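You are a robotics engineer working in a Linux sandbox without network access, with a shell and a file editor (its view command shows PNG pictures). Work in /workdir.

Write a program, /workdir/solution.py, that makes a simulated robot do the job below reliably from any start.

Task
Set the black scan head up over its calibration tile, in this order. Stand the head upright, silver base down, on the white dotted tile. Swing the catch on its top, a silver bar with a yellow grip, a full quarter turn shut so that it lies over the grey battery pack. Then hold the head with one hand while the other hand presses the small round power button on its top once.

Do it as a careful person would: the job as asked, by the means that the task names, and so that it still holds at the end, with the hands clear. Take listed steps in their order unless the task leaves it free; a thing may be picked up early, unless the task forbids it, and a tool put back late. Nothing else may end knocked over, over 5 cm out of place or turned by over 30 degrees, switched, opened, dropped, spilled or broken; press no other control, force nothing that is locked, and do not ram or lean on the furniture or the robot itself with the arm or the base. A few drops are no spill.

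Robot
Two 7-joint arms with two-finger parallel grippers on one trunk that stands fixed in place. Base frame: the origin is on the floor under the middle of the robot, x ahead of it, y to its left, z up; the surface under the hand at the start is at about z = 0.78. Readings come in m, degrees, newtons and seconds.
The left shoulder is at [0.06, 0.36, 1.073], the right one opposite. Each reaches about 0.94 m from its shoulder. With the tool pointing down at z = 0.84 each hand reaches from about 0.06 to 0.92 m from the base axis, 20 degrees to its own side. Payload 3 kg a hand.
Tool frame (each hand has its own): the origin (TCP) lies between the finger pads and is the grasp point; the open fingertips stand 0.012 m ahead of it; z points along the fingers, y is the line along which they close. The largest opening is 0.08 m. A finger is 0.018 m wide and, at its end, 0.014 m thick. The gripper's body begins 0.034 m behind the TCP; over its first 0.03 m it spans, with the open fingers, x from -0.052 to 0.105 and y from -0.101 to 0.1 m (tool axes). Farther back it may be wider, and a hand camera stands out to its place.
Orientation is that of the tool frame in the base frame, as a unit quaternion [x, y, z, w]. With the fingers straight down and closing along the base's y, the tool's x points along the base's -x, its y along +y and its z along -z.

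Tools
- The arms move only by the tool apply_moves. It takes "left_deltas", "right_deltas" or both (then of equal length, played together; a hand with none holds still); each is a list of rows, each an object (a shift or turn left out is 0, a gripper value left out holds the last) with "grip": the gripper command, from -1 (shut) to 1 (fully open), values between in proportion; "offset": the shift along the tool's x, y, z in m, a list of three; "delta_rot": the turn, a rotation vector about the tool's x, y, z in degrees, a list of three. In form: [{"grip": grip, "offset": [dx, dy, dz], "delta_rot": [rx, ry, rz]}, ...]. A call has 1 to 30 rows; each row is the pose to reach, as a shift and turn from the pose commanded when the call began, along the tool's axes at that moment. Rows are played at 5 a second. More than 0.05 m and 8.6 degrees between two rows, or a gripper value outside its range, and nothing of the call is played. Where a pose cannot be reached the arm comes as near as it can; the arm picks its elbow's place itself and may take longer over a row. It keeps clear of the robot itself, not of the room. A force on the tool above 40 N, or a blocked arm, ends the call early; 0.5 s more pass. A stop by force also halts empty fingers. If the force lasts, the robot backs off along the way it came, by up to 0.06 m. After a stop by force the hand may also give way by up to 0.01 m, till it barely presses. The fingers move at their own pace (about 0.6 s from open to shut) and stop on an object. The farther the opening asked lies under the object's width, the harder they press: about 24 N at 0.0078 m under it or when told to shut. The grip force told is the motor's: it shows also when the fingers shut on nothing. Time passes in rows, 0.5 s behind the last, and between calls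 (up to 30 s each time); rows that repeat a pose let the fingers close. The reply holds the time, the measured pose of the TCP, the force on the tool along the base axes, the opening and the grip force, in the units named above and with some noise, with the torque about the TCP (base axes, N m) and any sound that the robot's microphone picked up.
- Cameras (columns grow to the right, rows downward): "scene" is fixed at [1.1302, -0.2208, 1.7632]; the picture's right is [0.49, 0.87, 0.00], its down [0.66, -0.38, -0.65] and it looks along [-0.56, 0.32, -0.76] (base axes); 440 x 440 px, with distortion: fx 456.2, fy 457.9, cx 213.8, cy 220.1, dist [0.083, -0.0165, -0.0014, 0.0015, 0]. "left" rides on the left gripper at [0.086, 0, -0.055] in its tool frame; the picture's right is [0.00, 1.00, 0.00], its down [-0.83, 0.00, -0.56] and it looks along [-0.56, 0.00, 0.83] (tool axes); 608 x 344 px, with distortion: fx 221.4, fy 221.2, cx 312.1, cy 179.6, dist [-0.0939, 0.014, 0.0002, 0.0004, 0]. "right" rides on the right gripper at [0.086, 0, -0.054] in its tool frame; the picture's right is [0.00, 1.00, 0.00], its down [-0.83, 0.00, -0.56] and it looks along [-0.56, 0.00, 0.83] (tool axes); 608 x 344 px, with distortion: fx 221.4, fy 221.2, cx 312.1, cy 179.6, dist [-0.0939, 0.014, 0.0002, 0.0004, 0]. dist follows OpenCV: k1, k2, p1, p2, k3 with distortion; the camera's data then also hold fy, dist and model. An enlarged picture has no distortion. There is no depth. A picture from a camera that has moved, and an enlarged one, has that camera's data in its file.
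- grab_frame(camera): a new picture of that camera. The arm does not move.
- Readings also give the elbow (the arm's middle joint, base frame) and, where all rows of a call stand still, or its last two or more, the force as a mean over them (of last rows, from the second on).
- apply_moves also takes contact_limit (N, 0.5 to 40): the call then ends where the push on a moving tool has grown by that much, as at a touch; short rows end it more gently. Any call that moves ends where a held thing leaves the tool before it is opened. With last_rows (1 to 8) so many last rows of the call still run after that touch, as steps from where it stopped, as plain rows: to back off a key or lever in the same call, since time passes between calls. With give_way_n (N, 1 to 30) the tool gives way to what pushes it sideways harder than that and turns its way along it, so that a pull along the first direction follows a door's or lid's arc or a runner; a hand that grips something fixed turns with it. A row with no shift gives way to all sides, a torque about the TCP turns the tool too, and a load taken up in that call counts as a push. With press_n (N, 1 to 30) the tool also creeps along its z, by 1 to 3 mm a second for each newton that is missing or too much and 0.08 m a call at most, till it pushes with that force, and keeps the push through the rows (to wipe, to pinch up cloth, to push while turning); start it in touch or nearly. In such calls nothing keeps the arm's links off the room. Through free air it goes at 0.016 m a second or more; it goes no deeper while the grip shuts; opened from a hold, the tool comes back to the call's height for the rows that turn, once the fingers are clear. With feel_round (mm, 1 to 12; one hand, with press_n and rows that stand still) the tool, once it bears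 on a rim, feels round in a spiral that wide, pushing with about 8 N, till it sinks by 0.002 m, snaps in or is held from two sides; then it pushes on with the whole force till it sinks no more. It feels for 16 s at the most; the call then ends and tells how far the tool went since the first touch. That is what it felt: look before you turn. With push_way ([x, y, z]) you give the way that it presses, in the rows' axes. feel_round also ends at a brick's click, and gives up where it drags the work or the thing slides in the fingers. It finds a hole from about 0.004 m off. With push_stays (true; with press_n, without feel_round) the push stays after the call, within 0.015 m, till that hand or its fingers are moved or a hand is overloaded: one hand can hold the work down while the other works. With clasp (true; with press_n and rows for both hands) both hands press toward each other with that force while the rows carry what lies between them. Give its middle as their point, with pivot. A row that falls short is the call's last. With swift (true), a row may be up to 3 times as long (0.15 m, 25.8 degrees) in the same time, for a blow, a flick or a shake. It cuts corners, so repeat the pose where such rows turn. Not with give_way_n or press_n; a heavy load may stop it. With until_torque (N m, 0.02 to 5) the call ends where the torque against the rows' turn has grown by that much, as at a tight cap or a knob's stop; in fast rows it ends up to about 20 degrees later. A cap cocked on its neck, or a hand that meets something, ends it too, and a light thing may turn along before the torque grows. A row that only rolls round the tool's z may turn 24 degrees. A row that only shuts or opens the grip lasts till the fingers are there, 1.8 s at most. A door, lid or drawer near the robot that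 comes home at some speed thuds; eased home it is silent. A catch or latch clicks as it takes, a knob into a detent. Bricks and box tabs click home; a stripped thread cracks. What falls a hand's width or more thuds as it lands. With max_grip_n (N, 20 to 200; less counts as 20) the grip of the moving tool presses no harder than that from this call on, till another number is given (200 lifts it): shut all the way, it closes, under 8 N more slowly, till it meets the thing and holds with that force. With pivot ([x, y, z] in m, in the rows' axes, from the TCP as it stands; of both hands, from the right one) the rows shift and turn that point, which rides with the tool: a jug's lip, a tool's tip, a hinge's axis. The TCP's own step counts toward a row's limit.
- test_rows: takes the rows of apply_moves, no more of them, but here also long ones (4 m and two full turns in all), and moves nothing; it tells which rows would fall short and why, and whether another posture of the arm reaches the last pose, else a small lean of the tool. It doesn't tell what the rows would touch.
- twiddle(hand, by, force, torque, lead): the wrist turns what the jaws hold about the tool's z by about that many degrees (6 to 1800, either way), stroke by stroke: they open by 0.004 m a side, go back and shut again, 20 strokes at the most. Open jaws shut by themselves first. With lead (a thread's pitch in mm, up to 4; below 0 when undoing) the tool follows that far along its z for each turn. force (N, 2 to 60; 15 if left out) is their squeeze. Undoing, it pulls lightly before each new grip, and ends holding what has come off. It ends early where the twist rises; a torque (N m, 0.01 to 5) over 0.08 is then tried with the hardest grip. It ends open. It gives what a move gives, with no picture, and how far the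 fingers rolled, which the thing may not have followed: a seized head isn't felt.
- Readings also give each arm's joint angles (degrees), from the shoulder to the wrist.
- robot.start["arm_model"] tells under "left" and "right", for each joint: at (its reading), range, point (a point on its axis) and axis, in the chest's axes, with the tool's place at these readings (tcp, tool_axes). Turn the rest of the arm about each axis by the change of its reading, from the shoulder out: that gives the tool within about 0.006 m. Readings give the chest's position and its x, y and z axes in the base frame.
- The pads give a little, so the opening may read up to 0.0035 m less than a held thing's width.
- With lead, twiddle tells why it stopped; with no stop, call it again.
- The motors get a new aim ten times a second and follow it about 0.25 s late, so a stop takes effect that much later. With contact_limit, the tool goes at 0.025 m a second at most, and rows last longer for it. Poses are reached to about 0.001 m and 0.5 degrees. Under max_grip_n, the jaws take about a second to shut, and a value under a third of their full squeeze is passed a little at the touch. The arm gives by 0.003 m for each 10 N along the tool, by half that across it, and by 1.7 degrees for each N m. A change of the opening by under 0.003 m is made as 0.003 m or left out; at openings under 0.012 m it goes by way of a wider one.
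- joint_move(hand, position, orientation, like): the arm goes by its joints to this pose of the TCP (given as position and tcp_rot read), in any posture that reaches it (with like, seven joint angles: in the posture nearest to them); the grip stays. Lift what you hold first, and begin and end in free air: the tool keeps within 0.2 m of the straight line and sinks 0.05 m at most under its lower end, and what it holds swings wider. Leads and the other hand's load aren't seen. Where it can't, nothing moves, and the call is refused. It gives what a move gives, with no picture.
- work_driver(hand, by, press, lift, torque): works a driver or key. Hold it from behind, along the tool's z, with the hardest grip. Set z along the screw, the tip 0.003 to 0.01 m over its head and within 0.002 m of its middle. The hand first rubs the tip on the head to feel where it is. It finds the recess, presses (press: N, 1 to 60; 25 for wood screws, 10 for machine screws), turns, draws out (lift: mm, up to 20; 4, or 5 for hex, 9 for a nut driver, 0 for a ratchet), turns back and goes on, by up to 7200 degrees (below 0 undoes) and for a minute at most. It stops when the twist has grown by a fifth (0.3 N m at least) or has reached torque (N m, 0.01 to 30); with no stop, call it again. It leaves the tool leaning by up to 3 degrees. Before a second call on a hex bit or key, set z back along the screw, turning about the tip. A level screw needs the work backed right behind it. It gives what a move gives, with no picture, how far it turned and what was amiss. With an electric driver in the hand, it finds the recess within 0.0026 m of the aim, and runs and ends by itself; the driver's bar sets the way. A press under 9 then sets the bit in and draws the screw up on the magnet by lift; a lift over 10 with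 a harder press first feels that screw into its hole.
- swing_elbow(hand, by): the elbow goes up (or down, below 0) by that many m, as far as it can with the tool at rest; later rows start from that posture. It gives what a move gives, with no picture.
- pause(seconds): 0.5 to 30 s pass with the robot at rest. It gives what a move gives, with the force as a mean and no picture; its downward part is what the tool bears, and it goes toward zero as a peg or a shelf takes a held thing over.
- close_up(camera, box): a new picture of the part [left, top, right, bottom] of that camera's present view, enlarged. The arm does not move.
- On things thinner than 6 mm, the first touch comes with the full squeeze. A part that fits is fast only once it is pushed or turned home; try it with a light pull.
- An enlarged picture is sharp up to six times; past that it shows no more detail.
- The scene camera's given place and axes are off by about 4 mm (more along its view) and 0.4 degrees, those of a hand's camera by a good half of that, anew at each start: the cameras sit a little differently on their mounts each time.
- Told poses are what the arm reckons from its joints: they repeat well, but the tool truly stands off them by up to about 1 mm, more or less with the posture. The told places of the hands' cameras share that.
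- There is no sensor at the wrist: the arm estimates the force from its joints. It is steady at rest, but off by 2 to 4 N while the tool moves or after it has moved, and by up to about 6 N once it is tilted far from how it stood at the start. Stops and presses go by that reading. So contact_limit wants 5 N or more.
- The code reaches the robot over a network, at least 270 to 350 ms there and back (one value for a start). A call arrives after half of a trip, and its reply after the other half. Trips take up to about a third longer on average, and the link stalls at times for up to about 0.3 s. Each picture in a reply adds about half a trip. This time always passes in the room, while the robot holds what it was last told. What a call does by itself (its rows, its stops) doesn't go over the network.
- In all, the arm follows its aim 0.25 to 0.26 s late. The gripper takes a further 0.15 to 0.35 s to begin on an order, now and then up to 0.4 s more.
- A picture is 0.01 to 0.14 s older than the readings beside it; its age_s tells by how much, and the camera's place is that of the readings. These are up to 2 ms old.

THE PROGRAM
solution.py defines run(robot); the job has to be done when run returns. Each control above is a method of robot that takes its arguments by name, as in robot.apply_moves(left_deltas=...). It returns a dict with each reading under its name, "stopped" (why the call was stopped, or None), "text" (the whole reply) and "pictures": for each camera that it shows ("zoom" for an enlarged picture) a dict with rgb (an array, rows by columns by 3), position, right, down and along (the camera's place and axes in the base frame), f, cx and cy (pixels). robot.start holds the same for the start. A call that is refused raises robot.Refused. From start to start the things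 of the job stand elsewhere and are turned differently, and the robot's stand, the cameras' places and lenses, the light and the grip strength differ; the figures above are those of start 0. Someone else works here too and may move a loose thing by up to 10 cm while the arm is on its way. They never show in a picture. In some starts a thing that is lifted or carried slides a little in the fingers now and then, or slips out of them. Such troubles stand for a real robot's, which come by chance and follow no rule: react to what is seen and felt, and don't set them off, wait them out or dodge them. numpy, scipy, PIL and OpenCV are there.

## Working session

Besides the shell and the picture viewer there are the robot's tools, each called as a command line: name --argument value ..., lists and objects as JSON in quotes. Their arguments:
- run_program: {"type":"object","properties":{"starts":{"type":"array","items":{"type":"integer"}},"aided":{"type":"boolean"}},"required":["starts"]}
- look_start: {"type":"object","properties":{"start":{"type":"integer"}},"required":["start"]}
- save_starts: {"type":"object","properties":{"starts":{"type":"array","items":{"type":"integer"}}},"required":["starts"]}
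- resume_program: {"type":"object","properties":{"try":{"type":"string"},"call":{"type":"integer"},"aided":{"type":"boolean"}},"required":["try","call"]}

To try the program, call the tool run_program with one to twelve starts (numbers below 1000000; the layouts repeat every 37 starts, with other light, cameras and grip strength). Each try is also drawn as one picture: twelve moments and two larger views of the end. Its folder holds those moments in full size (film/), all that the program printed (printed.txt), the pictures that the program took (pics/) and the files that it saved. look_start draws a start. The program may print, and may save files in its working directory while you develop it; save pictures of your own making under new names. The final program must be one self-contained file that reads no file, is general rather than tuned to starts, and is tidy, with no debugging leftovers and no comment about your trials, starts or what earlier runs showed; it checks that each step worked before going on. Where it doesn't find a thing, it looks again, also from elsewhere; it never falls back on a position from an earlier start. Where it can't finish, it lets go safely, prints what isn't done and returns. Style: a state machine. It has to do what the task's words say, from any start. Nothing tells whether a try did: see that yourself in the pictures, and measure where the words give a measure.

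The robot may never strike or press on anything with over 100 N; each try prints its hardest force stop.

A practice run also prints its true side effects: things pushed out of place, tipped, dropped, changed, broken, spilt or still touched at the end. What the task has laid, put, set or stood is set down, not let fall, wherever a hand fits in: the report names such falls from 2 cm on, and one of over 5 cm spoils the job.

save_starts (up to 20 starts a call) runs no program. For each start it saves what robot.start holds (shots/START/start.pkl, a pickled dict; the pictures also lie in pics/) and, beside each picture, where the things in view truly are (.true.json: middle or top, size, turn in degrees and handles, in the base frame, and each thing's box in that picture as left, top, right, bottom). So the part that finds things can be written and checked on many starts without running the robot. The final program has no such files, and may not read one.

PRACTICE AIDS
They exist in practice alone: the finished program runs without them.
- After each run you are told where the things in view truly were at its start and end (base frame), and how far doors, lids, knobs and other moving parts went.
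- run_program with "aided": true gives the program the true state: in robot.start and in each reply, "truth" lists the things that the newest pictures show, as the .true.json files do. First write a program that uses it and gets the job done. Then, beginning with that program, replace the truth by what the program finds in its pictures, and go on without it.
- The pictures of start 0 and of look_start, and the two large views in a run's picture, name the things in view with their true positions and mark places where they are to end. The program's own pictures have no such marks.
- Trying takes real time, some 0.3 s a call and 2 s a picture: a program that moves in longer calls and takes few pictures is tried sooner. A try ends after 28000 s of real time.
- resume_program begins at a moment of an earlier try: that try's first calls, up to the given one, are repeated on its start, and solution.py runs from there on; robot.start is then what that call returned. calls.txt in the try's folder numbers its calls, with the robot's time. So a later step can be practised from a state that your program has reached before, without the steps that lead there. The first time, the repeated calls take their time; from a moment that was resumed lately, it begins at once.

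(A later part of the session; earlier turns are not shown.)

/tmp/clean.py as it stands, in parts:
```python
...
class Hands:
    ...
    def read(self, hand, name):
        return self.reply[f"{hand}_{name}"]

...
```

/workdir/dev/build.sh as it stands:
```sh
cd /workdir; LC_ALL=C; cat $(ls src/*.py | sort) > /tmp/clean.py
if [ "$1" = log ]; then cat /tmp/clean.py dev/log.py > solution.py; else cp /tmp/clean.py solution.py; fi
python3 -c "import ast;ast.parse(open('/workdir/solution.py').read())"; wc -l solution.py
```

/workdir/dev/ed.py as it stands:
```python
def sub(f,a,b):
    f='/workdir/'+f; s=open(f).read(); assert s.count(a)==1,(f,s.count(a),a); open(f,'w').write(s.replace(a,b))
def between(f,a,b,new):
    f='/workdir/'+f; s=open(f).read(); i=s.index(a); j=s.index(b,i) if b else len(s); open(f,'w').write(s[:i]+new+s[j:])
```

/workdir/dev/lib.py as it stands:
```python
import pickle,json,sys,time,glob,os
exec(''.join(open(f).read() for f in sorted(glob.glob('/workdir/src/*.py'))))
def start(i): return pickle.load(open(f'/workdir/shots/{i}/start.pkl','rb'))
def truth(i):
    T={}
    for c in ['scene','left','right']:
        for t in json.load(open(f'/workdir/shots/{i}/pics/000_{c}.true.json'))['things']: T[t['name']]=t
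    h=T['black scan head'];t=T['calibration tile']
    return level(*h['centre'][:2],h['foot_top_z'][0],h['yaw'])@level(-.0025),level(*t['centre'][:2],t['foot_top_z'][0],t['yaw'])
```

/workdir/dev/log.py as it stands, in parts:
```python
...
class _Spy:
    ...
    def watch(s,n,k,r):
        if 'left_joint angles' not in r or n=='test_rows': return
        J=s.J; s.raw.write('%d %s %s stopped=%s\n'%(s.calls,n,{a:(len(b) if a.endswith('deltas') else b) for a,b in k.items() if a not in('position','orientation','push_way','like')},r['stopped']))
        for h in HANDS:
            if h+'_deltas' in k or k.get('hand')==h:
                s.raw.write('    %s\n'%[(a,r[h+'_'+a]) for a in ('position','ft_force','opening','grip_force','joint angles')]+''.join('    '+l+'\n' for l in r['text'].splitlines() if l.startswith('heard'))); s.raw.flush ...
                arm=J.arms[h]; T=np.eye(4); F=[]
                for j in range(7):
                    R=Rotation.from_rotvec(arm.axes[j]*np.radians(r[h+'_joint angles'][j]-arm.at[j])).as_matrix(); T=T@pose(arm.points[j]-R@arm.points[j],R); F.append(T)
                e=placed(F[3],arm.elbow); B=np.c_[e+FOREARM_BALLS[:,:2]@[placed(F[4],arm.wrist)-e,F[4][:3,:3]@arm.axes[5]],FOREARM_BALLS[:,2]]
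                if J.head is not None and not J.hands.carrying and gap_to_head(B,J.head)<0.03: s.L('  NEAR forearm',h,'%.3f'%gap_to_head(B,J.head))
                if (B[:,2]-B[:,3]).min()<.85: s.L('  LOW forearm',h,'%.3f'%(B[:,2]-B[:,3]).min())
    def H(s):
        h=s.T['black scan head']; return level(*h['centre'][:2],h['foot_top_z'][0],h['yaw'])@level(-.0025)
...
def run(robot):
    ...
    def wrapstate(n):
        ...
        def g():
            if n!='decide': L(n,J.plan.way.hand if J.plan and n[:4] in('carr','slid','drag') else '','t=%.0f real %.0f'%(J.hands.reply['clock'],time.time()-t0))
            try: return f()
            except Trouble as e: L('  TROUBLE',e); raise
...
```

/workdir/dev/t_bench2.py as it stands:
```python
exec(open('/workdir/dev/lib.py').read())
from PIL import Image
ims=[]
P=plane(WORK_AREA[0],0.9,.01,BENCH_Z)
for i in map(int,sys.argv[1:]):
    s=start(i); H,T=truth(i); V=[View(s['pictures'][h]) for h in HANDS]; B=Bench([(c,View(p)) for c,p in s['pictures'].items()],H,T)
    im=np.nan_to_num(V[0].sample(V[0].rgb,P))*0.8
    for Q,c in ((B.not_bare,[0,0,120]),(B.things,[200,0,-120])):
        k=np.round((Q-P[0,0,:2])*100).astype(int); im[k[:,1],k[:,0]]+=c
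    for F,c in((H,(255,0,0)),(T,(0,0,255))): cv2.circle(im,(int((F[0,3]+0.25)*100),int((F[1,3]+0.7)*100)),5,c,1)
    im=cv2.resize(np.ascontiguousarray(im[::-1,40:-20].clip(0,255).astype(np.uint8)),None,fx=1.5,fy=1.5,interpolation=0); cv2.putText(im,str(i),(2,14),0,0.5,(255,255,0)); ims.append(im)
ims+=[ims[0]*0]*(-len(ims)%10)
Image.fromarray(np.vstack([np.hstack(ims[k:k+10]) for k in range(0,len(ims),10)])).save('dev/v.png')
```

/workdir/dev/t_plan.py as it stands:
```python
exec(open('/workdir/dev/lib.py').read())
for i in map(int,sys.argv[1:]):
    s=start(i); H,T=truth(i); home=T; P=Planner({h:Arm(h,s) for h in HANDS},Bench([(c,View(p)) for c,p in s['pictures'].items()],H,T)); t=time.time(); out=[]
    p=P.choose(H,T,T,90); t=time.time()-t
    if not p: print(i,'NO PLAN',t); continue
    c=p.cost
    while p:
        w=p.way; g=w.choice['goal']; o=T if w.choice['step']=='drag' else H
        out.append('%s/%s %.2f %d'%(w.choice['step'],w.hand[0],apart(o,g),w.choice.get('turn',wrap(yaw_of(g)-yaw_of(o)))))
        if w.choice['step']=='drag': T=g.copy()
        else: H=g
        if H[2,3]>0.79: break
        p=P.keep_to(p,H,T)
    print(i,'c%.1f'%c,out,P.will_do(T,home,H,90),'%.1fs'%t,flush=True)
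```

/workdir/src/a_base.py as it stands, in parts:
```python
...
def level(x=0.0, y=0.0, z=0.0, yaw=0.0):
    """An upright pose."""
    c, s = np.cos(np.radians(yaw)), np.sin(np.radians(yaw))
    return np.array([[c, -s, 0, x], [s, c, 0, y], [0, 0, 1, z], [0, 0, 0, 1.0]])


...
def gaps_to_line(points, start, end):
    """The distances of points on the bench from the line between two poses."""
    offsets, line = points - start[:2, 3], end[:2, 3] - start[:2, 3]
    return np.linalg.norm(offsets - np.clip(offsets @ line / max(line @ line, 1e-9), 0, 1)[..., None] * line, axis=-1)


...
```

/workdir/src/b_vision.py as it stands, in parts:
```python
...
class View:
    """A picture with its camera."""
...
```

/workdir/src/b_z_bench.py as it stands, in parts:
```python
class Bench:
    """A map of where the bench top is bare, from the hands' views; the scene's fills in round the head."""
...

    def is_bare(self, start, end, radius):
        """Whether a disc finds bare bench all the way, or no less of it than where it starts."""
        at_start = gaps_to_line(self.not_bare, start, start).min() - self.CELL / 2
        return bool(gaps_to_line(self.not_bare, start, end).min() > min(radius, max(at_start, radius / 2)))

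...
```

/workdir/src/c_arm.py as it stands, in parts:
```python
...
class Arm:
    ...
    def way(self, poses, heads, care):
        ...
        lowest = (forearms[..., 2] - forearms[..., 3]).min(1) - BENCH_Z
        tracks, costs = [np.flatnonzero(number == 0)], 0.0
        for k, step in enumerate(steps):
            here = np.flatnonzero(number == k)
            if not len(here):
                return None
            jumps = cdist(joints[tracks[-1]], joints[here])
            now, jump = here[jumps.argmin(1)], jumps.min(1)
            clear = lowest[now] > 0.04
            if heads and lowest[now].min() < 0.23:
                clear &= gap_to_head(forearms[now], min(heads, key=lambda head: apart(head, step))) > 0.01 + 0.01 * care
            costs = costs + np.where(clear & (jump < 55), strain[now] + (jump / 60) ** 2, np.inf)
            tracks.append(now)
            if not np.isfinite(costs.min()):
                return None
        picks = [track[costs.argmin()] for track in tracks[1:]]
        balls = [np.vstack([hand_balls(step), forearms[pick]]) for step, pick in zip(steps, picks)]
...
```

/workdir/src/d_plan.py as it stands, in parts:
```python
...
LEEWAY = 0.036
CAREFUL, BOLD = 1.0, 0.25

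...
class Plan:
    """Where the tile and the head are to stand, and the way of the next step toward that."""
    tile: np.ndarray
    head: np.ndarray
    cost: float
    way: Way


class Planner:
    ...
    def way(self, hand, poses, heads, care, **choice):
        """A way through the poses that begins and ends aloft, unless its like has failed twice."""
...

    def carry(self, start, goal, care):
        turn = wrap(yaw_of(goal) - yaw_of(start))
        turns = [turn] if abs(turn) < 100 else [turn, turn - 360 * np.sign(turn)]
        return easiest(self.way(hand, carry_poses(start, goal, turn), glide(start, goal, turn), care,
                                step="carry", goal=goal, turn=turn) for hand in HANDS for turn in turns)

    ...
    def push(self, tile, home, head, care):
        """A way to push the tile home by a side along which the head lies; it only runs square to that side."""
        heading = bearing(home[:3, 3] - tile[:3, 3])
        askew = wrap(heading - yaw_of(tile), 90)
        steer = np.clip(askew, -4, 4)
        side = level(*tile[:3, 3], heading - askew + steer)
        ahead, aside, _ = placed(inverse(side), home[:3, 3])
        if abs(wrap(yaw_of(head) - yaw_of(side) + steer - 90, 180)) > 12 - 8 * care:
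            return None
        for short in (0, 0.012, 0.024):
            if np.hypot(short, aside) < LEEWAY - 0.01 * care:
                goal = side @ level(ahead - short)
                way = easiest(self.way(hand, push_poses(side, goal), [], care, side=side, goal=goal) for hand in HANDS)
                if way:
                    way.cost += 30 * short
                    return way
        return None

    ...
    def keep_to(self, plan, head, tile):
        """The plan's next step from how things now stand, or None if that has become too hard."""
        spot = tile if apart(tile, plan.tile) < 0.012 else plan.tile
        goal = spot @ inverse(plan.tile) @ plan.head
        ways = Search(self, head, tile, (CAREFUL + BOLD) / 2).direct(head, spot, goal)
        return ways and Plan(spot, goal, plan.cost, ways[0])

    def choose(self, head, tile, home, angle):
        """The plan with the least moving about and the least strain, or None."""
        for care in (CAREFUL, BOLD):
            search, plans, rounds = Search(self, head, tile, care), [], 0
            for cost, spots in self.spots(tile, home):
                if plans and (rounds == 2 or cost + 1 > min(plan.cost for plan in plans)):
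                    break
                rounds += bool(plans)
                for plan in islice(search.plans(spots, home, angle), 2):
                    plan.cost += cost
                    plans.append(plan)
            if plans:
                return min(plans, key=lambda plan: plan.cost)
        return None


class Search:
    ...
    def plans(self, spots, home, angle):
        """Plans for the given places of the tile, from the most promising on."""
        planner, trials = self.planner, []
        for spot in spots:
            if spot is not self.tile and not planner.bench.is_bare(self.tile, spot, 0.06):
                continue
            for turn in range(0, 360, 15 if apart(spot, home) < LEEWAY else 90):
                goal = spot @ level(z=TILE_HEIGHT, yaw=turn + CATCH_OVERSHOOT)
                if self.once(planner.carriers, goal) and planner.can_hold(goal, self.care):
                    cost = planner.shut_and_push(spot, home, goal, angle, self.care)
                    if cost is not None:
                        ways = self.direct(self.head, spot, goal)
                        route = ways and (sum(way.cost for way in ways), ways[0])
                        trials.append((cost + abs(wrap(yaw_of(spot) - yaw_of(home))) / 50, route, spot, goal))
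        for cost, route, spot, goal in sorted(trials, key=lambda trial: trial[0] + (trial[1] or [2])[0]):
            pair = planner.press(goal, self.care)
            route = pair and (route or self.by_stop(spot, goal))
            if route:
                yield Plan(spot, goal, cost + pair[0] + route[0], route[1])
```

View /workdir/dev/v.png

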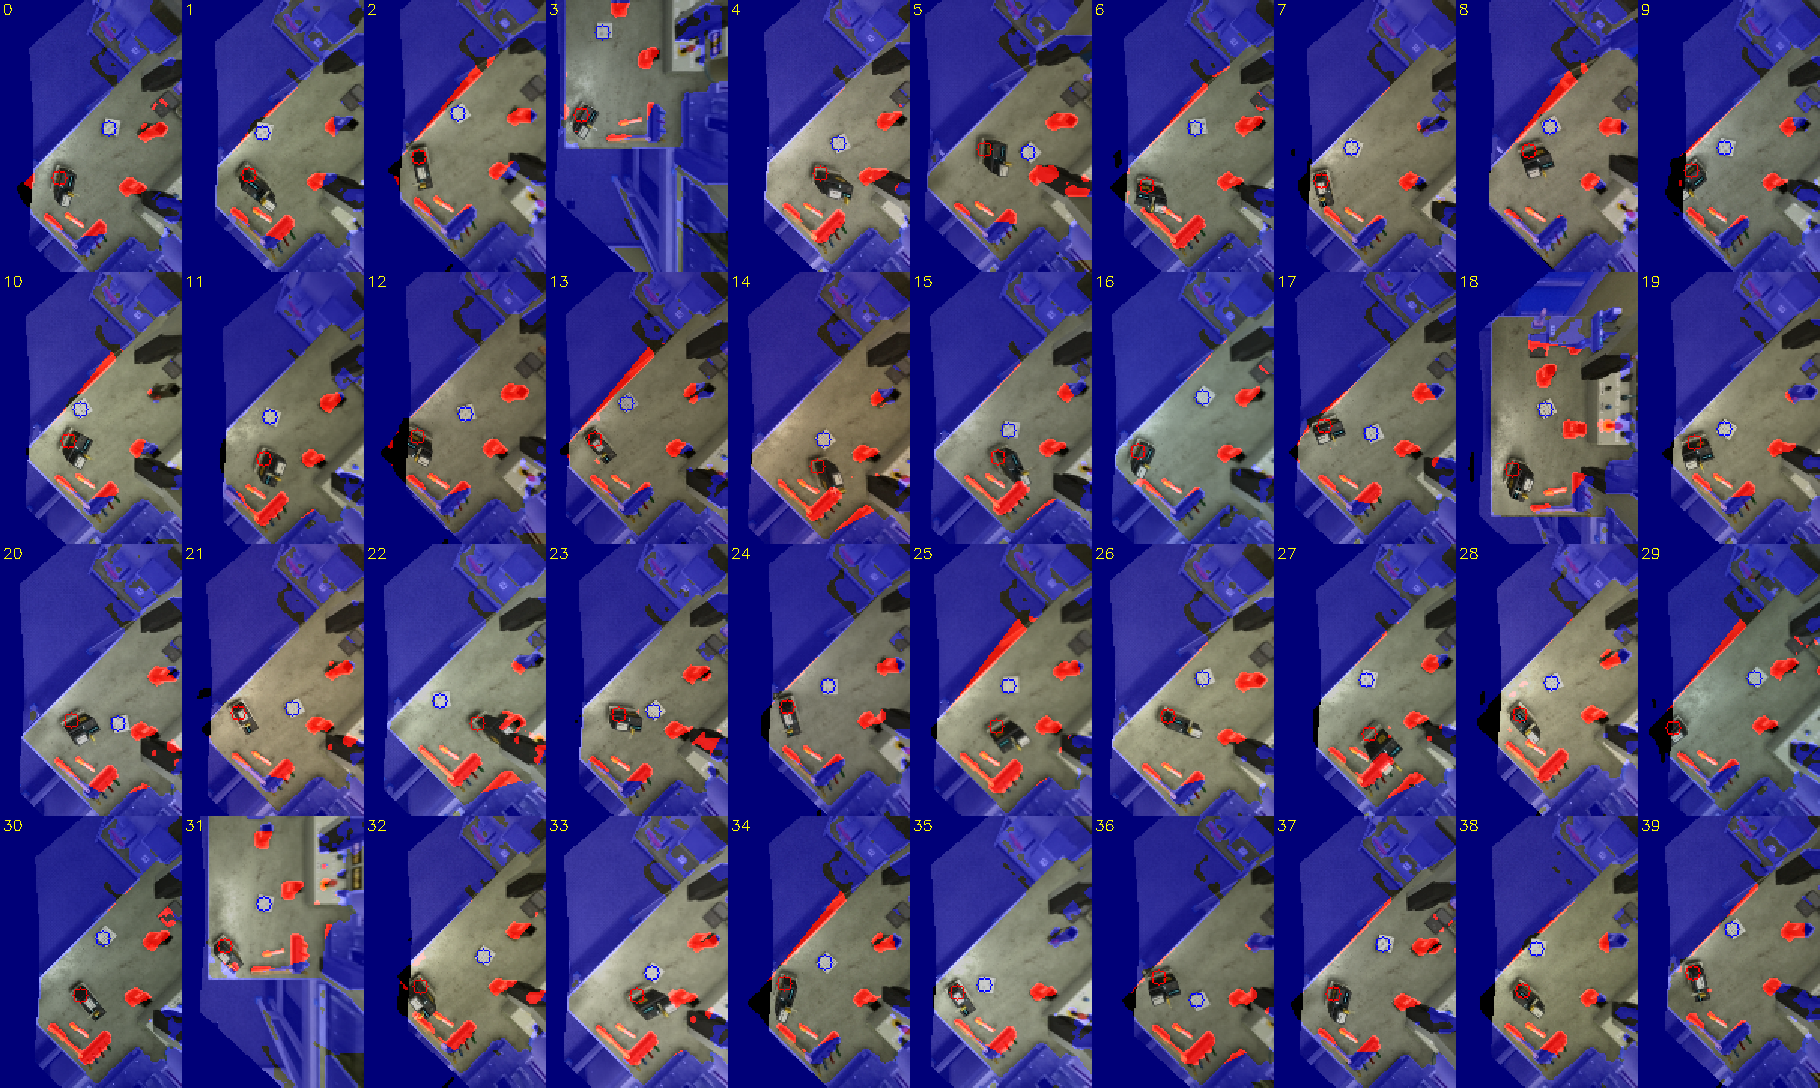

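```bash
cd /workdir; python3 - <<'E'
exec(open('/workdir/dev/ed.py').read())
between('src/b_z_bench.py',"    def is_bare(",None,'''    @staticmethod
    def misses(cells, start, end, radius):
        """Whether a disc misses the cells all the way, or comes no nearer to them than where it starts."""
        at_start = gaps_to_line(cells, start, start).min(initial=1) - Bench.CELL / 2
        return bool(gaps_to_line(cells, start, end).min(initial=1) > min(radius, max(at_start, radius / 2)))

    def is_bare(self, start, end, radius):
        return self.misses(self.not_bare, start, end, radius)

    def is_free(self, start, end, radius):
        """Like is_bare, but the disc may pass beyond the bench's edge."""
        return self.misses(self.things, start, end, radius)
''')
f='src/d_plan.py'
sub(f,'''    def carry(self, start, goal, care):
''','''    def carry(self, start, goal, care):
        if not self.bench.is_free(start, goal, 0.03 + 0.04 * care):
            return None
''')
sub(f,'''        for short in (0, 0.012, 0.024):
''','''        if not self.bench.is_free(side, side @ level(-0.095), 0.04 + 0.012 * care):
            return None
        for short in (0, 0.012, 0.024):
''')
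sub('src/c_arm.py',"clear = lowest[now] > 0.04","clear = lowest[now] > 0.045 + 0.025 * care")
E
seq 0 39 | OMP_NUM_THREADS=1 OPENBLAS_NUM_THREADS=1 xargs -P 2 -n 5 python3 dev/t_plan.py | sort -n | tr -d "[]'," | paste - - | column -t -s$'\t'
```

```text
bash: column: command not found
```

```bash
cd /workdir; cat > dev/plans.sh <<'E'
cd /workdir; seq 0 ${1:-36} | OMP_NUM_THREADS=1 OPENBLAS_NUM_THREADS=1 xargs -P 2 -n 5 python3 dev/t_plan.py | sort -n | tr -d "[]'," | sed 's/ True//'
E
sh dev/plans.sh 39
```

```text
0 c4.2 drag/l 0.12 0 carry/l 0.41 4 0.7s
1 c0.8 carry/l 0.29 118 0.7s
2 c6.6 carry/l 0.08 -30 drag/l 0.21 10 carry/l 0.26 64 2.9s
3 c7.1 carry/l 0.32 30 drag/l 0.54 0 carry/l 0.20 -88 3.6s
4 c6.0 slide/l 0.19 60 drag/l 0.15 -20 carry/l 0.28 51 2.6s
5 c7.4 carry/l 0.24 0 11.4s
6 NO PLAN 0.909296989440918
7 c0.9 carry/r 0.29 -18 0.8s
8 c1.6 carry/l 0.21 56 0.2s
9 c0.8 carry/l 0.27 56 0.5s
10 c0.8 carry/l 0.22 19 0.9s
11 c1.2 carry/r 0.28 20 0.4s
12 c4.5 drag/l 0.12 -9 carry/l 0.25 127 2.6s
13 c2.2 carry/r 0.06 -30 carry/l 0.28 -16 4.8s
14 c3.2 drag/l 0.03 0 carry/r 0.18 -5 1.1s
15 c4.0 carry/r 0.12 -30 drag/l 0.03 0 carry/l 0.24 14 4.2s
16 c5.1 drag/l 0.30 -20 carry/r 0.25 60 1.6s
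17 c2.6 drag/r 0.03 0 carry/l 0.29 81 1.1s
18 c2.5 drag/l 0.03 0 carry/r 0.43 20 3.9s
19 c0.9 carry/l 0.22 71 0.6s
20 c7.0 slide/l 0.22 30 drag/r 0.18 0 carry/l 0.24 44 24.9s
21 c5.4 drag/l 0.12 -19 carry/r 0.24 -22 2.9s
22 c3.1 slide/l 0.19 0 carry/r 0.23 -30 8.5s
23 c6.7 slide/l 0.06 60 drag/l 0.27 0 carry/l 0.26 -10 5.2s
24 c2.7 drag/l 0.03 0 carry/l 0.28 150 0.5s
25 c2.6 drag/l 0.03 0 carry/l 0.28 46 0.8s
26 c6.0 carry/l 0.12 0 drag/l 0.30 10 carry/r 0.23 -35 3.3s
27 c2.8 slide/r 0.13 30 carry/l 0.32 6 2.5s
28 c2.6 drag/l 0.03 0 carry/l 0.28 117 1.9s
29 c5.4 drag/l 0.30 -20 carry/l 0.33 -97 2.2s
30 c5.2 drag/l 0.27 -10 carry/r 0.21 1 2.1s
31 c8.0 carry/l 0.30 90 drag/l 0.24 -20 carry/l 0.26 -70 2.9s
32 c7.0 carry/r 0.00 -30 drag/l 0.24 9 carry/l 0.35 -29 3.8s
33 c5.2 drag/l 0.15 10 carry/l 0.22 37 5.0s
34 c1.5 carry/l 0.30 23 0.2s
35 c0.9 carry/r 0.19 -25 1.3s
36 c4.6 drag/r 0.09 -20 carry/l 0.23 82 3.2s
37 NO PLAN 1.3085417747497559
38 c0.8 carry/l 0.29 118 0.7s
39 c6.1 carry/l 0.06 -30 drag/l 0.18 10 carry/l 0.25 64 1.7s
```

```bash
cd /workdir; cat > /tmp/a.py <<'E'
exec(open('/workdir/dev/lib.py').read())
for i in (6,37,5):
    s=start(i); H,T=truth(i); B=Bench([(c,View(p)) for c,p in s['pictures'].items()],H,T)
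    print(i,H[:2,3].round(2),T[:2,3],'things near',B.things[gaps_to_line(B.things,H,T)<.1].round(2).tolist()[:12],'notbare near tile',B.not_bare[gaps_to_line(B.not_bare,T,T)<.11].round(2).tolist()[:12])
E
python3 /tmp/a.py; python3 dev/t_bench2.py 6 37 5 2 39 20; python3 -c "
from PIL import Image
i=Image.open('/workdir/dev/v.png'); i=i.crop((0,60,1092,272)); i.resize((i.size[0]*2,i.size[1]*2),0).save('/workdir/dev/v.png')"
```

```text
6 [ 0.51 -0.12] [0.837 0.259] things near [] notbare near tile []
37 [ 0.55 -0.07] [0.876 0.257] things near [] notbare near tile []
5 [0.65 0.12] [0.938 0.095] things near [] notbare near tile [[0.99, 0.0]]
```

View /workdir/dev/v.png

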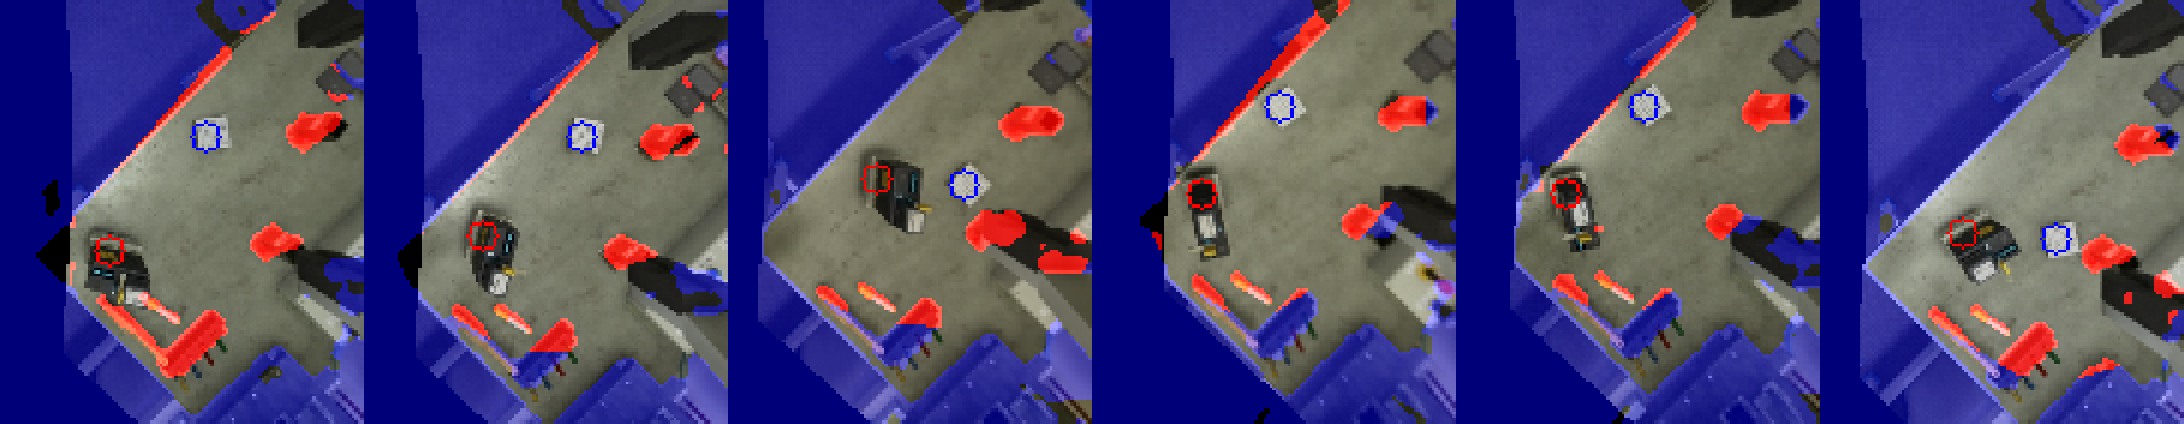

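```bash
cd /workdir; python3 - <<'E'
exec(open('/workdir/dev/ed.py').read())
between('src/b_z_bench.py',"        parts = ndimage.label(","    @staticmethod",'''        enclosed = ndimage.distance_transform_edt(ndimage.distance_transform_edt(~bare) < 7) > 8
        self.not_bare, self.things = points[~bare][:, :2], points[~bare & enclosed][:, :2]

''')
E
python3 dev/t_bench2.py $(seq 0 19); sh dev/plans.sh 39 | awk '$1==0||$1==2||$1==3||$1==5||$1==6||$1==20||$1==23||$1==29||$1==32||$1==37||/NO/||/False/'
```

```text
0 c4.2 drag/l 0.12 0 carry/l 0.41 4 0.7s
2 c6.1 carry/l 0.08 -30 drag/l 0.18 10 carry/l 0.29 64 2.5s
3 c7.1 carry/l 0.32 30 drag/l 0.54 0 carry/l 0.20 -88 3.8s
5 c7.4 carry/l 0.24 0 11.7s
6 c4.2 drag/l 0.09 -10 carry/l 0.45 104 0.6s
20 c7.0 slide/l 0.22 30 drag/r 0.18 0 carry/l 0.24 44 22.9s
23 c6.7 slide/l 0.06 60 drag/l 0.27 0 carry/l 0.26 -10 5.5s
29 c5.2 drag/l 0.21 20 carry/l 0.53 32 0.7s
32 c7.0 carry/r 0.00 -30 drag/l 0.24 9 carry/l 0.35 -29 3.6s
37 c4.6 drag/l 0.15 20 carry/l 0.36 -155 0.4s
```

View /workdir/dev/v.png

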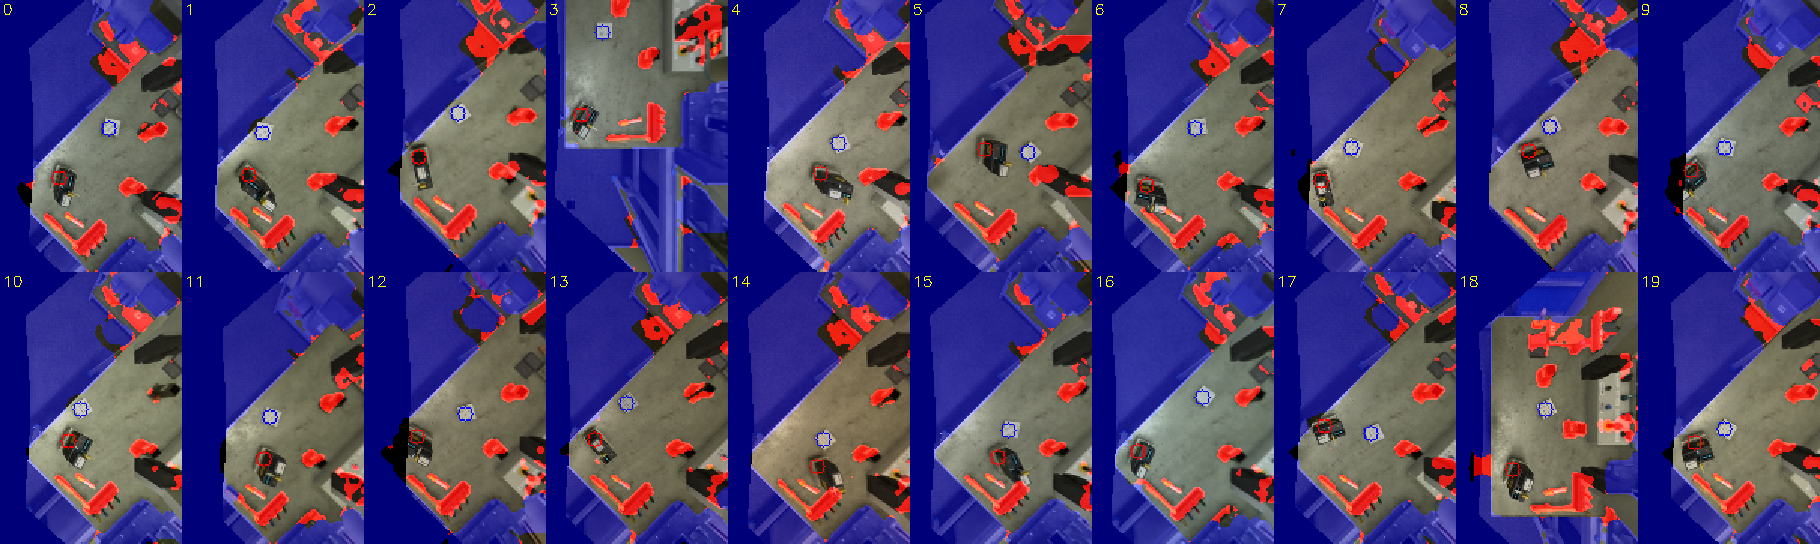

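```bash
cd /workdir; python3 - <<'E'
exec(open('/workdir/dev/ed.py').read())
f='src/d_plan.py'
sub(f,"CAREFUL, BOLD = 1.0, 0.25","CAREFUL, FAIR, BOLD = 1.0, 0.6, 0.25")
sub(f,"for care in (CAREFUL, BOLD):","for care in (CAREFUL, FAIR, BOLD):")
sub(f,"    cost: float\n    way: Way","    care: float\n    cost: float\n    way: Way")
sub(f,"(CAREFUL + BOLD) / 2).direct","max(0.6 * plan.care, BOLD)).direct")
sub(f,"Plan(spot, goal, plan.cost, ways[0])","Plan(spot, goal, plan.care, plan.cost, ways[0])")
sub(f,"Plan(spot, goal, cost + pair[0]","Plan(spot, goal, self.care, cost + pair[0]")
sub('dev/t_plan.py',"c=p.cost","c=p.cost; care=p.care")
sub('dev/t_plan.py',"'c%.1f'%c,","'c%.1f'%c,care,")
sub('dev/log.py',"not J.hands.carrying and","not J.hands.carrying and J.head_known and")
sub('dev/log.py',"J.plan.way.hand if","(J.plan.way.hand,J.plan.care) if")
E
sh dev/plans.sh 39 | awk '$3!="1.0"||/NO/||/False/'; sh dev/build.sh log
cat > dev/sum.py <<'E'
import sys,glob,re
for d in sorted(glob.glob('/workdir/runs/'+sys.argv[1]+'_*')):
    L=open(d+'/log.txt').read().split('\n'); out=[]; worst=0
    for l in L:
        m=re.match(r'(\d+) (\w+) (.*) t=(\d+)',l)
        if m: out.append(m.group(2).split('_')[0]+re.sub(r"[()', ]|eft|ight|1\.0",'',m.group(3)).join(['/','']).rstrip('/'))
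        elif re.search('TROUBLE|NEAR|LOW|END|head \w+ None|held False',l): out.append('['+re.sub(r'\s+',' ',l)[:110]+']')
        m=re.search(r"head \w+ \('d0\.[23]\d', '(-?\d+),(-?\d+),(-?\d+) (-?[\d.]+)'",l)
        if m: worst=max(worst,*(abs(int(m.group(k))) for k in (1,2,3)))
    print(d[-14:].split('/')[-1],'err',worst,' '.join(out))
E
```

```text
5 c7.4 0.25 carry/l 0.24 0 drag/l 0.21 20 carry/l 0.32 -16 27.2s
20 c7.1 0.6 slide/l 0.22 30 drag/r 0.18 0 carry/l 0.24 44 23.9s
1597 solution.py
```

run_program --starts '[40,45,43,44,50,53,57,59]' --aided true

```text
start 40: the program ran to its end; ended at 235 s after 118 calls; force stops 0; side effects: none; picture: runs/021_start40/film.png
truly, at the start (base frame, m): black scan head middle [0.387, 0.344, 0.868], turned 60.0 degrees; calibration tile middle [0.527, 0.894, 0.788], turned 179.0 degrees; pack catch lever middle [0.399, 0.339, 0.964], turned to 90.0 degrees (shut 0.0, open 90.0); scan head power button middle [0.395, 0.395, 0.923], slid to -0.0 (shut 0.0, open 0.002); battery pack middle [0.369, 0.311, 0.939], turned 60.0 degrees
truly, at the end (base frame, m): black scan head middle [0.533, 0.89, 0.884], turned 0.0 degrees; calibration tile middle [0.528, 0.895, 0.788], turned 178.0 degrees; pack catch lever middle [0.522, 0.891, 0.98], turned to 0.0 degrees (shut 0.0, open 90.0); scan head power button middle [0.582, 0.909, 0.939], slid to -0.0 (shut 0.0, open 0.002); battery pack middle [0.495, 0.891, 0.955], turned 0.0 degrees
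truly, parts that move: pack catch lever turns from 0 (shut) to 90 (open) degrees: 90 at the start, 0 to 90 on the way, 0 at the end; scan head power button slides from 0 (shut) to 2 (open) mm: -0 at the start, -0 to 1.5 on the way, -0 at the end; emergency stop button slides from 0 (shut) to 8 (open) mm: 0 at the start, 0 to 0 on the way, 0 at the end; far clamp lever turns from 0 (shut) to 90 (open) degrees: 0 at the start, 0 to 0 on the way, 0 at the end; reset button slides from 0 (shut) to 4 (open) mm: -0 at the start, -0 to -0 on the way, -0 at the end; hatch down button slides from 0 (shut) to 4 (open) mm: -0 at the start, -0 to -0 on the way, -0 at the end; near clamp arm turns from 0 (shut) to 55 (open) degrees: -0.3 at the start, -0.3 to -0.3 on the way, -0.3 at the end
Done: the head stands on the tile
Done: the catch is shut
Done: the power button was pressed
Done: the tile is in its place

start 45: the program ran to its end; ended at 114 s after 67 calls; force stops 0; side effects: none; picture: runs/021_start45/film.png
truly, at the start (base frame, m): black scan head middle [0.641, 0.103, 0.868], turned 19.0 degrees; calibration tile middle [0.771, 0.268, 0.788], turned 28.0 degrees; pack catch lever middle [0.646, 0.092, 0.964], turned to 90.0 degrees (shut 0.0, open 90.0); scan head power button middle [0.68, 0.137, 0.923], slid to -0.0 (shut 0.0, open 0.002); battery pack middle [0.605, 0.09, 0.939], turned 19.0 degrees
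truly, at the end (base frame, m): black scan head middle [0.773, 0.271, 0.884], turned 74.0 degrees; calibration tile middle [0.771, 0.268, 0.788], turned 28.0 degrees; pack catch lever middle [0.77, 0.26, 0.98], turned to 0.0 degrees (shut 0.0, open 90.0); scan head power button middle [0.768, 0.323, 0.939], slid to -0.0 (shut 0.0, open 0.002); battery pack middle [0.762, 0.234, 0.955], turned 74.0 degrees
truly, parts that move: pack catch lever turns from 0 (shut) to 90 (open) degrees: 90 at the start, -0 to 90 on the way, 0 at the end; scan head power button slides from 0 (shut) to 2 (open) mm: -0 at the start, -0 to 1.5 on the way, -0 at the end
Done: the head stands on the tile
Done: the catch is shut
Done: the power button was pressed
Done: the tile is in its place

start 43: the program ran to its end; ended at 176 s after 95 calls; force stops 0; side effects: none; picture: runs/021_start43/film.png
truly, at the start (base frame, m): black scan head middle [0.509, -0.122, 0.868], turned 166.0 degrees; calibration tile middle [0.837, 0.259, 0.788], turned -82.0 degrees; pack catch lever middle [0.51, -0.109, 0.964], turned to 90.0 degrees (shut 0.0, open 90.0); scan head power button middle [0.457, -0.129, 0.923], slid to -0.0 (shut 0.0, open 0.002); battery pack middle [0.546, -0.131, 0.939], turned 166.0 degrees
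truly, at the end (base frame, m): black scan head middle [0.841, 0.255, 0.884], turned -82.0 degrees; calibration tile middle [0.838, 0.258, 0.788], turned -81.0 degrees; pack catch lever middle [0.839, 0.266, 0.98], turned to 0.0 degrees (shut 0.0, open 90.0); scan head power button middle [0.866, 0.21, 0.939], slid to -0.0 (shut 0.0, open 0.002); battery pack middle [0.835, 0.293, 0.955], turned -82.0 degrees
truly, parts that move: pack catch lever turns from 0 (shut) to 90 (open) degrees: 90 at the start, 0 to 90 on the way, 0 at the end; scan head power button slides from 0 (shut) to 2 (open) mm: -0 at the start, -0 to 1.4 on the way, -0 at the end
Done: the head stands on the tile
Done: the catch is shut
Done: the power button was pressed
Done: the tile is in its place

start 44: the program ran to its end; ended at 218 s after 125 calls; force stops 0; side effects: none; picture: runs/021_start44/film.png
truly, at the start (base frame, m): black scan head middle [0.47, -0.096, 0.868], turned -75.0 degrees; calibration tile middle [0.666, 0.122, 0.788], turned -21.0 degrees; pack catch lever middle [0.458, -0.1, 0.964], turned to 90.0 degrees (shut 0.0, open 90.0); scan head power button middle [0.501, -0.137, 0.923], slid to -0.0 (shut 0.0, open 0.002); battery pack middle [0.46, -0.059, 0.939], turned -75.0 degrees; wire brush middle [0.576, -0.371, 0.8], turned 139.0 degrees; marker pen middle [0.672, -0.318, 0.789], turned 147.0 degrees
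truly, at the end (base frame, m): black scan head middle [0.662, 0.117, 0.884], turned -109.0 degrees; calibration tile middle [0.666, 0.121, 0.788], turned -22.0 degrees; pack catch lever middle [0.665, 0.127, 0.98], turned to 0.1 degrees (shut 0.0, open 90.0); scan head power button middle [0.665, 0.065, 0.939], slid to -0.0 (shut 0.0, open 0.002); battery pack middle [0.674, 0.153, 0.955], turned -109.0 degrees
truly, parts that move: pack catch lever turns from 0 (shut) to 90 (open) degrees: 90 at the start, 0.1 to 90 on the way, 0.1 at the end; scan head power button slides from 0 (shut) to 2 (open) mm: -0 at the start, -0 to 1.5 on the way, -0 at the end
press_button: the head is not in the fingers
Done: the head stands on the tile
Done: the catch is shut
Done: the power button was pressed
Done: the tile is in its place

start 50: the program ran to its end; ended at 145 s after 82 calls; force stops 0; side effects: none; picture: runs/021_start50/film.png
truly, at the start (base frame, m): black scan head middle [0.479, -0.008, 0.868], turned -49.0 degrees; calibration tile middle [0.68, 0.235, 0.788], turned -53.0 degrees; pack catch lever middle [0.471, -0.017, 0.964], turned to 90.0 degrees (shut 0.0, open 90.0); scan head power button middle [0.525, -0.032, 0.923], slid to -0.0 (shut 0.0, open 0.002); battery pack middle [0.454, 0.021, 0.939], turned -49.0 degrees
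truly, at the end (base frame, m): black scan head middle [0.678, 0.237, 0.884], turned -97.0 degrees; calibration tile middle [0.679, 0.235, 0.788], turned -53.0 degrees; pack catch lever middle [0.679, 0.247, 0.98], turned to 0.0 degrees (shut 0.0, open 90.0); scan head power button middle [0.69, 0.186, 0.939], slid to -0.0 (shut 0.0, open 0.002); battery pack middle [0.683, 0.274, 0.955], turned -97.0 degrees
truly, parts that move: pack catch lever turns from 0 (shut) to 90 (open) degrees: 90 at the start, -0 to 90 on the way, 0 at the end; scan head power button slides from 0 (shut) to 2 (open) mm: -0 at the start, -0 to 1.5 on the way, -0 at the end
Done: the head stands on the tile
Done: the catch is shut
Done: the power button was pressed
Done: the tile is in its place

start 53: the program ran to its end; ended at 192 s after 99 calls; force stops 0; side effects: none; picture: runs/021_start53/film.png
truly, at the start (base frame, m): black scan head middle [0.461, -0.078, 0.868], turned 65.0 degrees; calibration tile middle [0.881, 0.273, 0.788], turned -37.0 degrees; pack catch lever middle [0.473, -0.082, 0.964], turned to 90.0 degrees (shut 0.0, open 90.0); scan head power button middle [0.464, -0.026, 0.923], slid to -0.0 (shut 0.0, open 0.002); battery pack middle [0.445, -0.113, 0.939], turned 65.0 degrees
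truly, at the end (base frame, m): black scan head middle [0.877, 0.28, 0.884], turned 117.0 degrees; calibration tile middle [0.881, 0.271, 0.788], turned -56.0 degrees; pack catch lever middle [0.882, 0.271, 0.98], turned to 0.1 degrees (shut 0.0, open 90.0); scan head power button middle [0.839, 0.315, 0.939], slid to -0.0 (shut 0.0, open 0.002); battery pack middle [0.894, 0.246, 0.955], turned 117.0 degrees
truly, parts that move: pack catch lever turns from 0 (shut) to 90 (open) degrees: 90 at the start, 0.1 to 90 on the way, 0.1 at the end; scan head power button slides from 0 (shut) to 2 (open) mm: -0 at the start, -0 to 1.5 on the way, -0 at the end
shut_catch: the head stands elsewhere than it was thought to
Done: the head stands on the tile
Done: the catch is shut
Done: the power button was pressed
Done: the tile is in its place

start 57: the program ran to its end; ended at 226 s after 109 calls; force stops 0; side effects: none; picture: runs/021_start57/film.png
truly, at the start (base frame, m): black scan head middle [0.628, -0.065, 0.868], turned 31.0 degrees; calibration tile middle [0.931, -0.084, 0.788], turned -77.0 degrees; pack catch lever middle [0.635, -0.075, 0.964], turned to 90.0 degrees (shut 0.0, open 90.0); scan head power button middle [0.66, -0.024, 0.923], slid to -0.0 (shut 0.0, open 0.002); battery pack middle [0.595, -0.085, 0.939], turned 31.0 degrees
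truly, at the end (base frame, m): black scan head middle [0.931, -0.088, 0.884], turned 103.0 degrees; calibration tile middle [0.931, -0.085, 0.788], turned -77.0 degrees; pack catch lever middle [0.933, -0.098, 0.98], turned to 0.0 degrees (shut 0.0, open 90.0); scan head power button middle [0.901, -0.045, 0.939], slid to -0.0 (shut 0.0, open 0.002); battery pack middle [0.94, -0.125, 0.955], turned 103.0 degrees; marker pen middle [0.707, -0.354, 0.789], turned 147.0 degrees; wire brush middle [0.612, -0.407, 0.8], turned 139.0 degrees
truly, parts that move: pack catch lever turns from 0 (shut) to 90 (open) degrees: 90 at the start, -0 to 90 on the way, 0 at the end; scan head power button slides from 0 (shut) to 2 (open) mm: -0 at the start, -0 to 1.3 on the way, -0 at the end; emergency stop button slides from 0 (shut) to 8 (open) mm: 0 at the start, 0 to 0 on the way, 0 at the end; reset button slides from 0 (shut) to 4 (open) mm: -0 at the start, -0 to -0 on the way, -0 at the end; far clamp lever turns from 0 (shut) to 90 (open) degrees: 0 at the start, 0 to 0 on the way, 0 at the end
Done: the head stands on the tile
Done: the catch is shut
Done: the power button was pressed
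Done: the tile is in its place

start 59: the program ran to its end; ended at 157 s after 78 calls; force stops 0; side effects: none; picture: runs/021_start59/film.png
truly, at the start (base frame, m): black scan head middle [0.906, -0.09, 0.868], turned -51.0 degrees; calibration tile middle [0.655, 0.066, 0.788], turned 6.0 degrees; pack catch lever middle [0.898, -0.099, 0.964], turned to 90.0 degrees (shut 0.0, open 90.0); scan head power button middle [0.952, -0.116, 0.923], slid to -0.0 (shut 0.0, open 0.002); wire brush middle [0.612, -0.336, 0.8], turned 139.0 degrees
truly, at the end (base frame, m): black scan head middle [0.655, 0.062, 0.884], turned -84.0 degrees; calibration tile middle [0.655, 0.066, 0.788], turned 6.0 degrees; pack catch lever middle [0.654, 0.073, 0.98], turned to 0.0 degrees (shut 0.0, open 90.0); scan head power button middle [0.679, 0.016, 0.939], slid to -0.0 (shut 0.0, open 0.002); battery pack middle [0.651, 0.1, 0.955], turned -84.0 degrees
truly, parts that move: pack catch lever turns from 0 (shut) to 90 (open) degrees: 90 at the start, -0 to 90 on the way, 0 at the end; scan head power button slides from 0 (shut) to 2 (open) mm: -0 at the start, -0 to 1.4 on the way, -0 at the end; emergency stop button slides from 0 (shut) to 8 (open) mm: 0 at the start, 0 to 0 on the way, 0 at the end; reset button slides from 0 (shut) to 4 (open) mm: -0 at the start, -0 to -0 on the way, -0 at the end; far clamp lever turns from 0 (shut) to 90 (open) degrees: 0 at the start, 0 to 0 on the way, 0 at the end
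Done: the head stands on the tile
Done: the catch is shut
Done: the power button was pressed
Done: the tile is in its place
```

```bash
cd /workdir; ls; wc -l src/*; python3 dev/sum.py 021
```

```text
dev
pics
runs
shots
solution.py
src
start0
  139 src/a_base.py
  353 src/b_vision.py
   42 src/b_z_bench.py
  193 src/c_arm.py
  317 src/d_plan.py
   83 src/e_hands.py
   58 src/e_z_eyes.py
  356 src/f_job.py
 1541 total
021_start40 err 3 survey carry/l drag/l carry/l shut press push survey recover [118 END head-tile -3,5,16 -178.0 tile-home -0,0,-0 -1.6 real 308]
021_start43 err 3 survey drag/l carry/l shut press push survey recover [95 END head-tile 1,3,16 -1.0 tile-home 2,-0,-0 1.5 real 229]
021_start44 err 4 survey carry/r carry/r shut press [69 TROUBLE the head is not in the fingers] recover survey carry/l press recover [125 END head-tile -2,-3,16 -87.0 tile-home -1,1,0 -0.3 real 296]
021_start45 err 3 survey carry/l shut press recover [67 END head-tile 1,-0,16 46.0 tile-home 1,1,-0 0.2 real 163]
021_start50 err 3 survey carry/r carry/l shut press recover [82 END head-tile -4,2,16 -44.0 tile-home 3,-7,-0 -0.4 real 191]
021_start53 err 5 survey drag/l carry/r shut [57 TROUBLE the head stands elsewhere than it was thought to] recover press push survey recover [99 END head-tile -7,1,16 173.0 tile-home 2,-1,0 -19.1 real 224]
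021_start57 err 3 survey slide/l0.6 drag/r0.6 [26 LOW forearm right 0.836] [27 LOW forearm right 0.833] [28 LOW forearm right 0.841] carry/l0.6 shut press push survey recover [109 END head-tile 5,-1,16 -180.0 tile-home -0,-1,0 -0.1 real 299]
021_start59 err 5 survey slide/l carry/r shut press recover [78 END head-tile -0,-1,16 -90.0 tile-home 0,1,-0 -0.3 real 215]/workdir/dev/sum.py:7: SyntaxWarning: invalid escape sequence '\w'
  elif re.search('TROUBLE|NEAR|LOW|END|head \w+ None|held False',l): out.append('['+re.sub(r'\s+',' ',l)[:110]+']')
```

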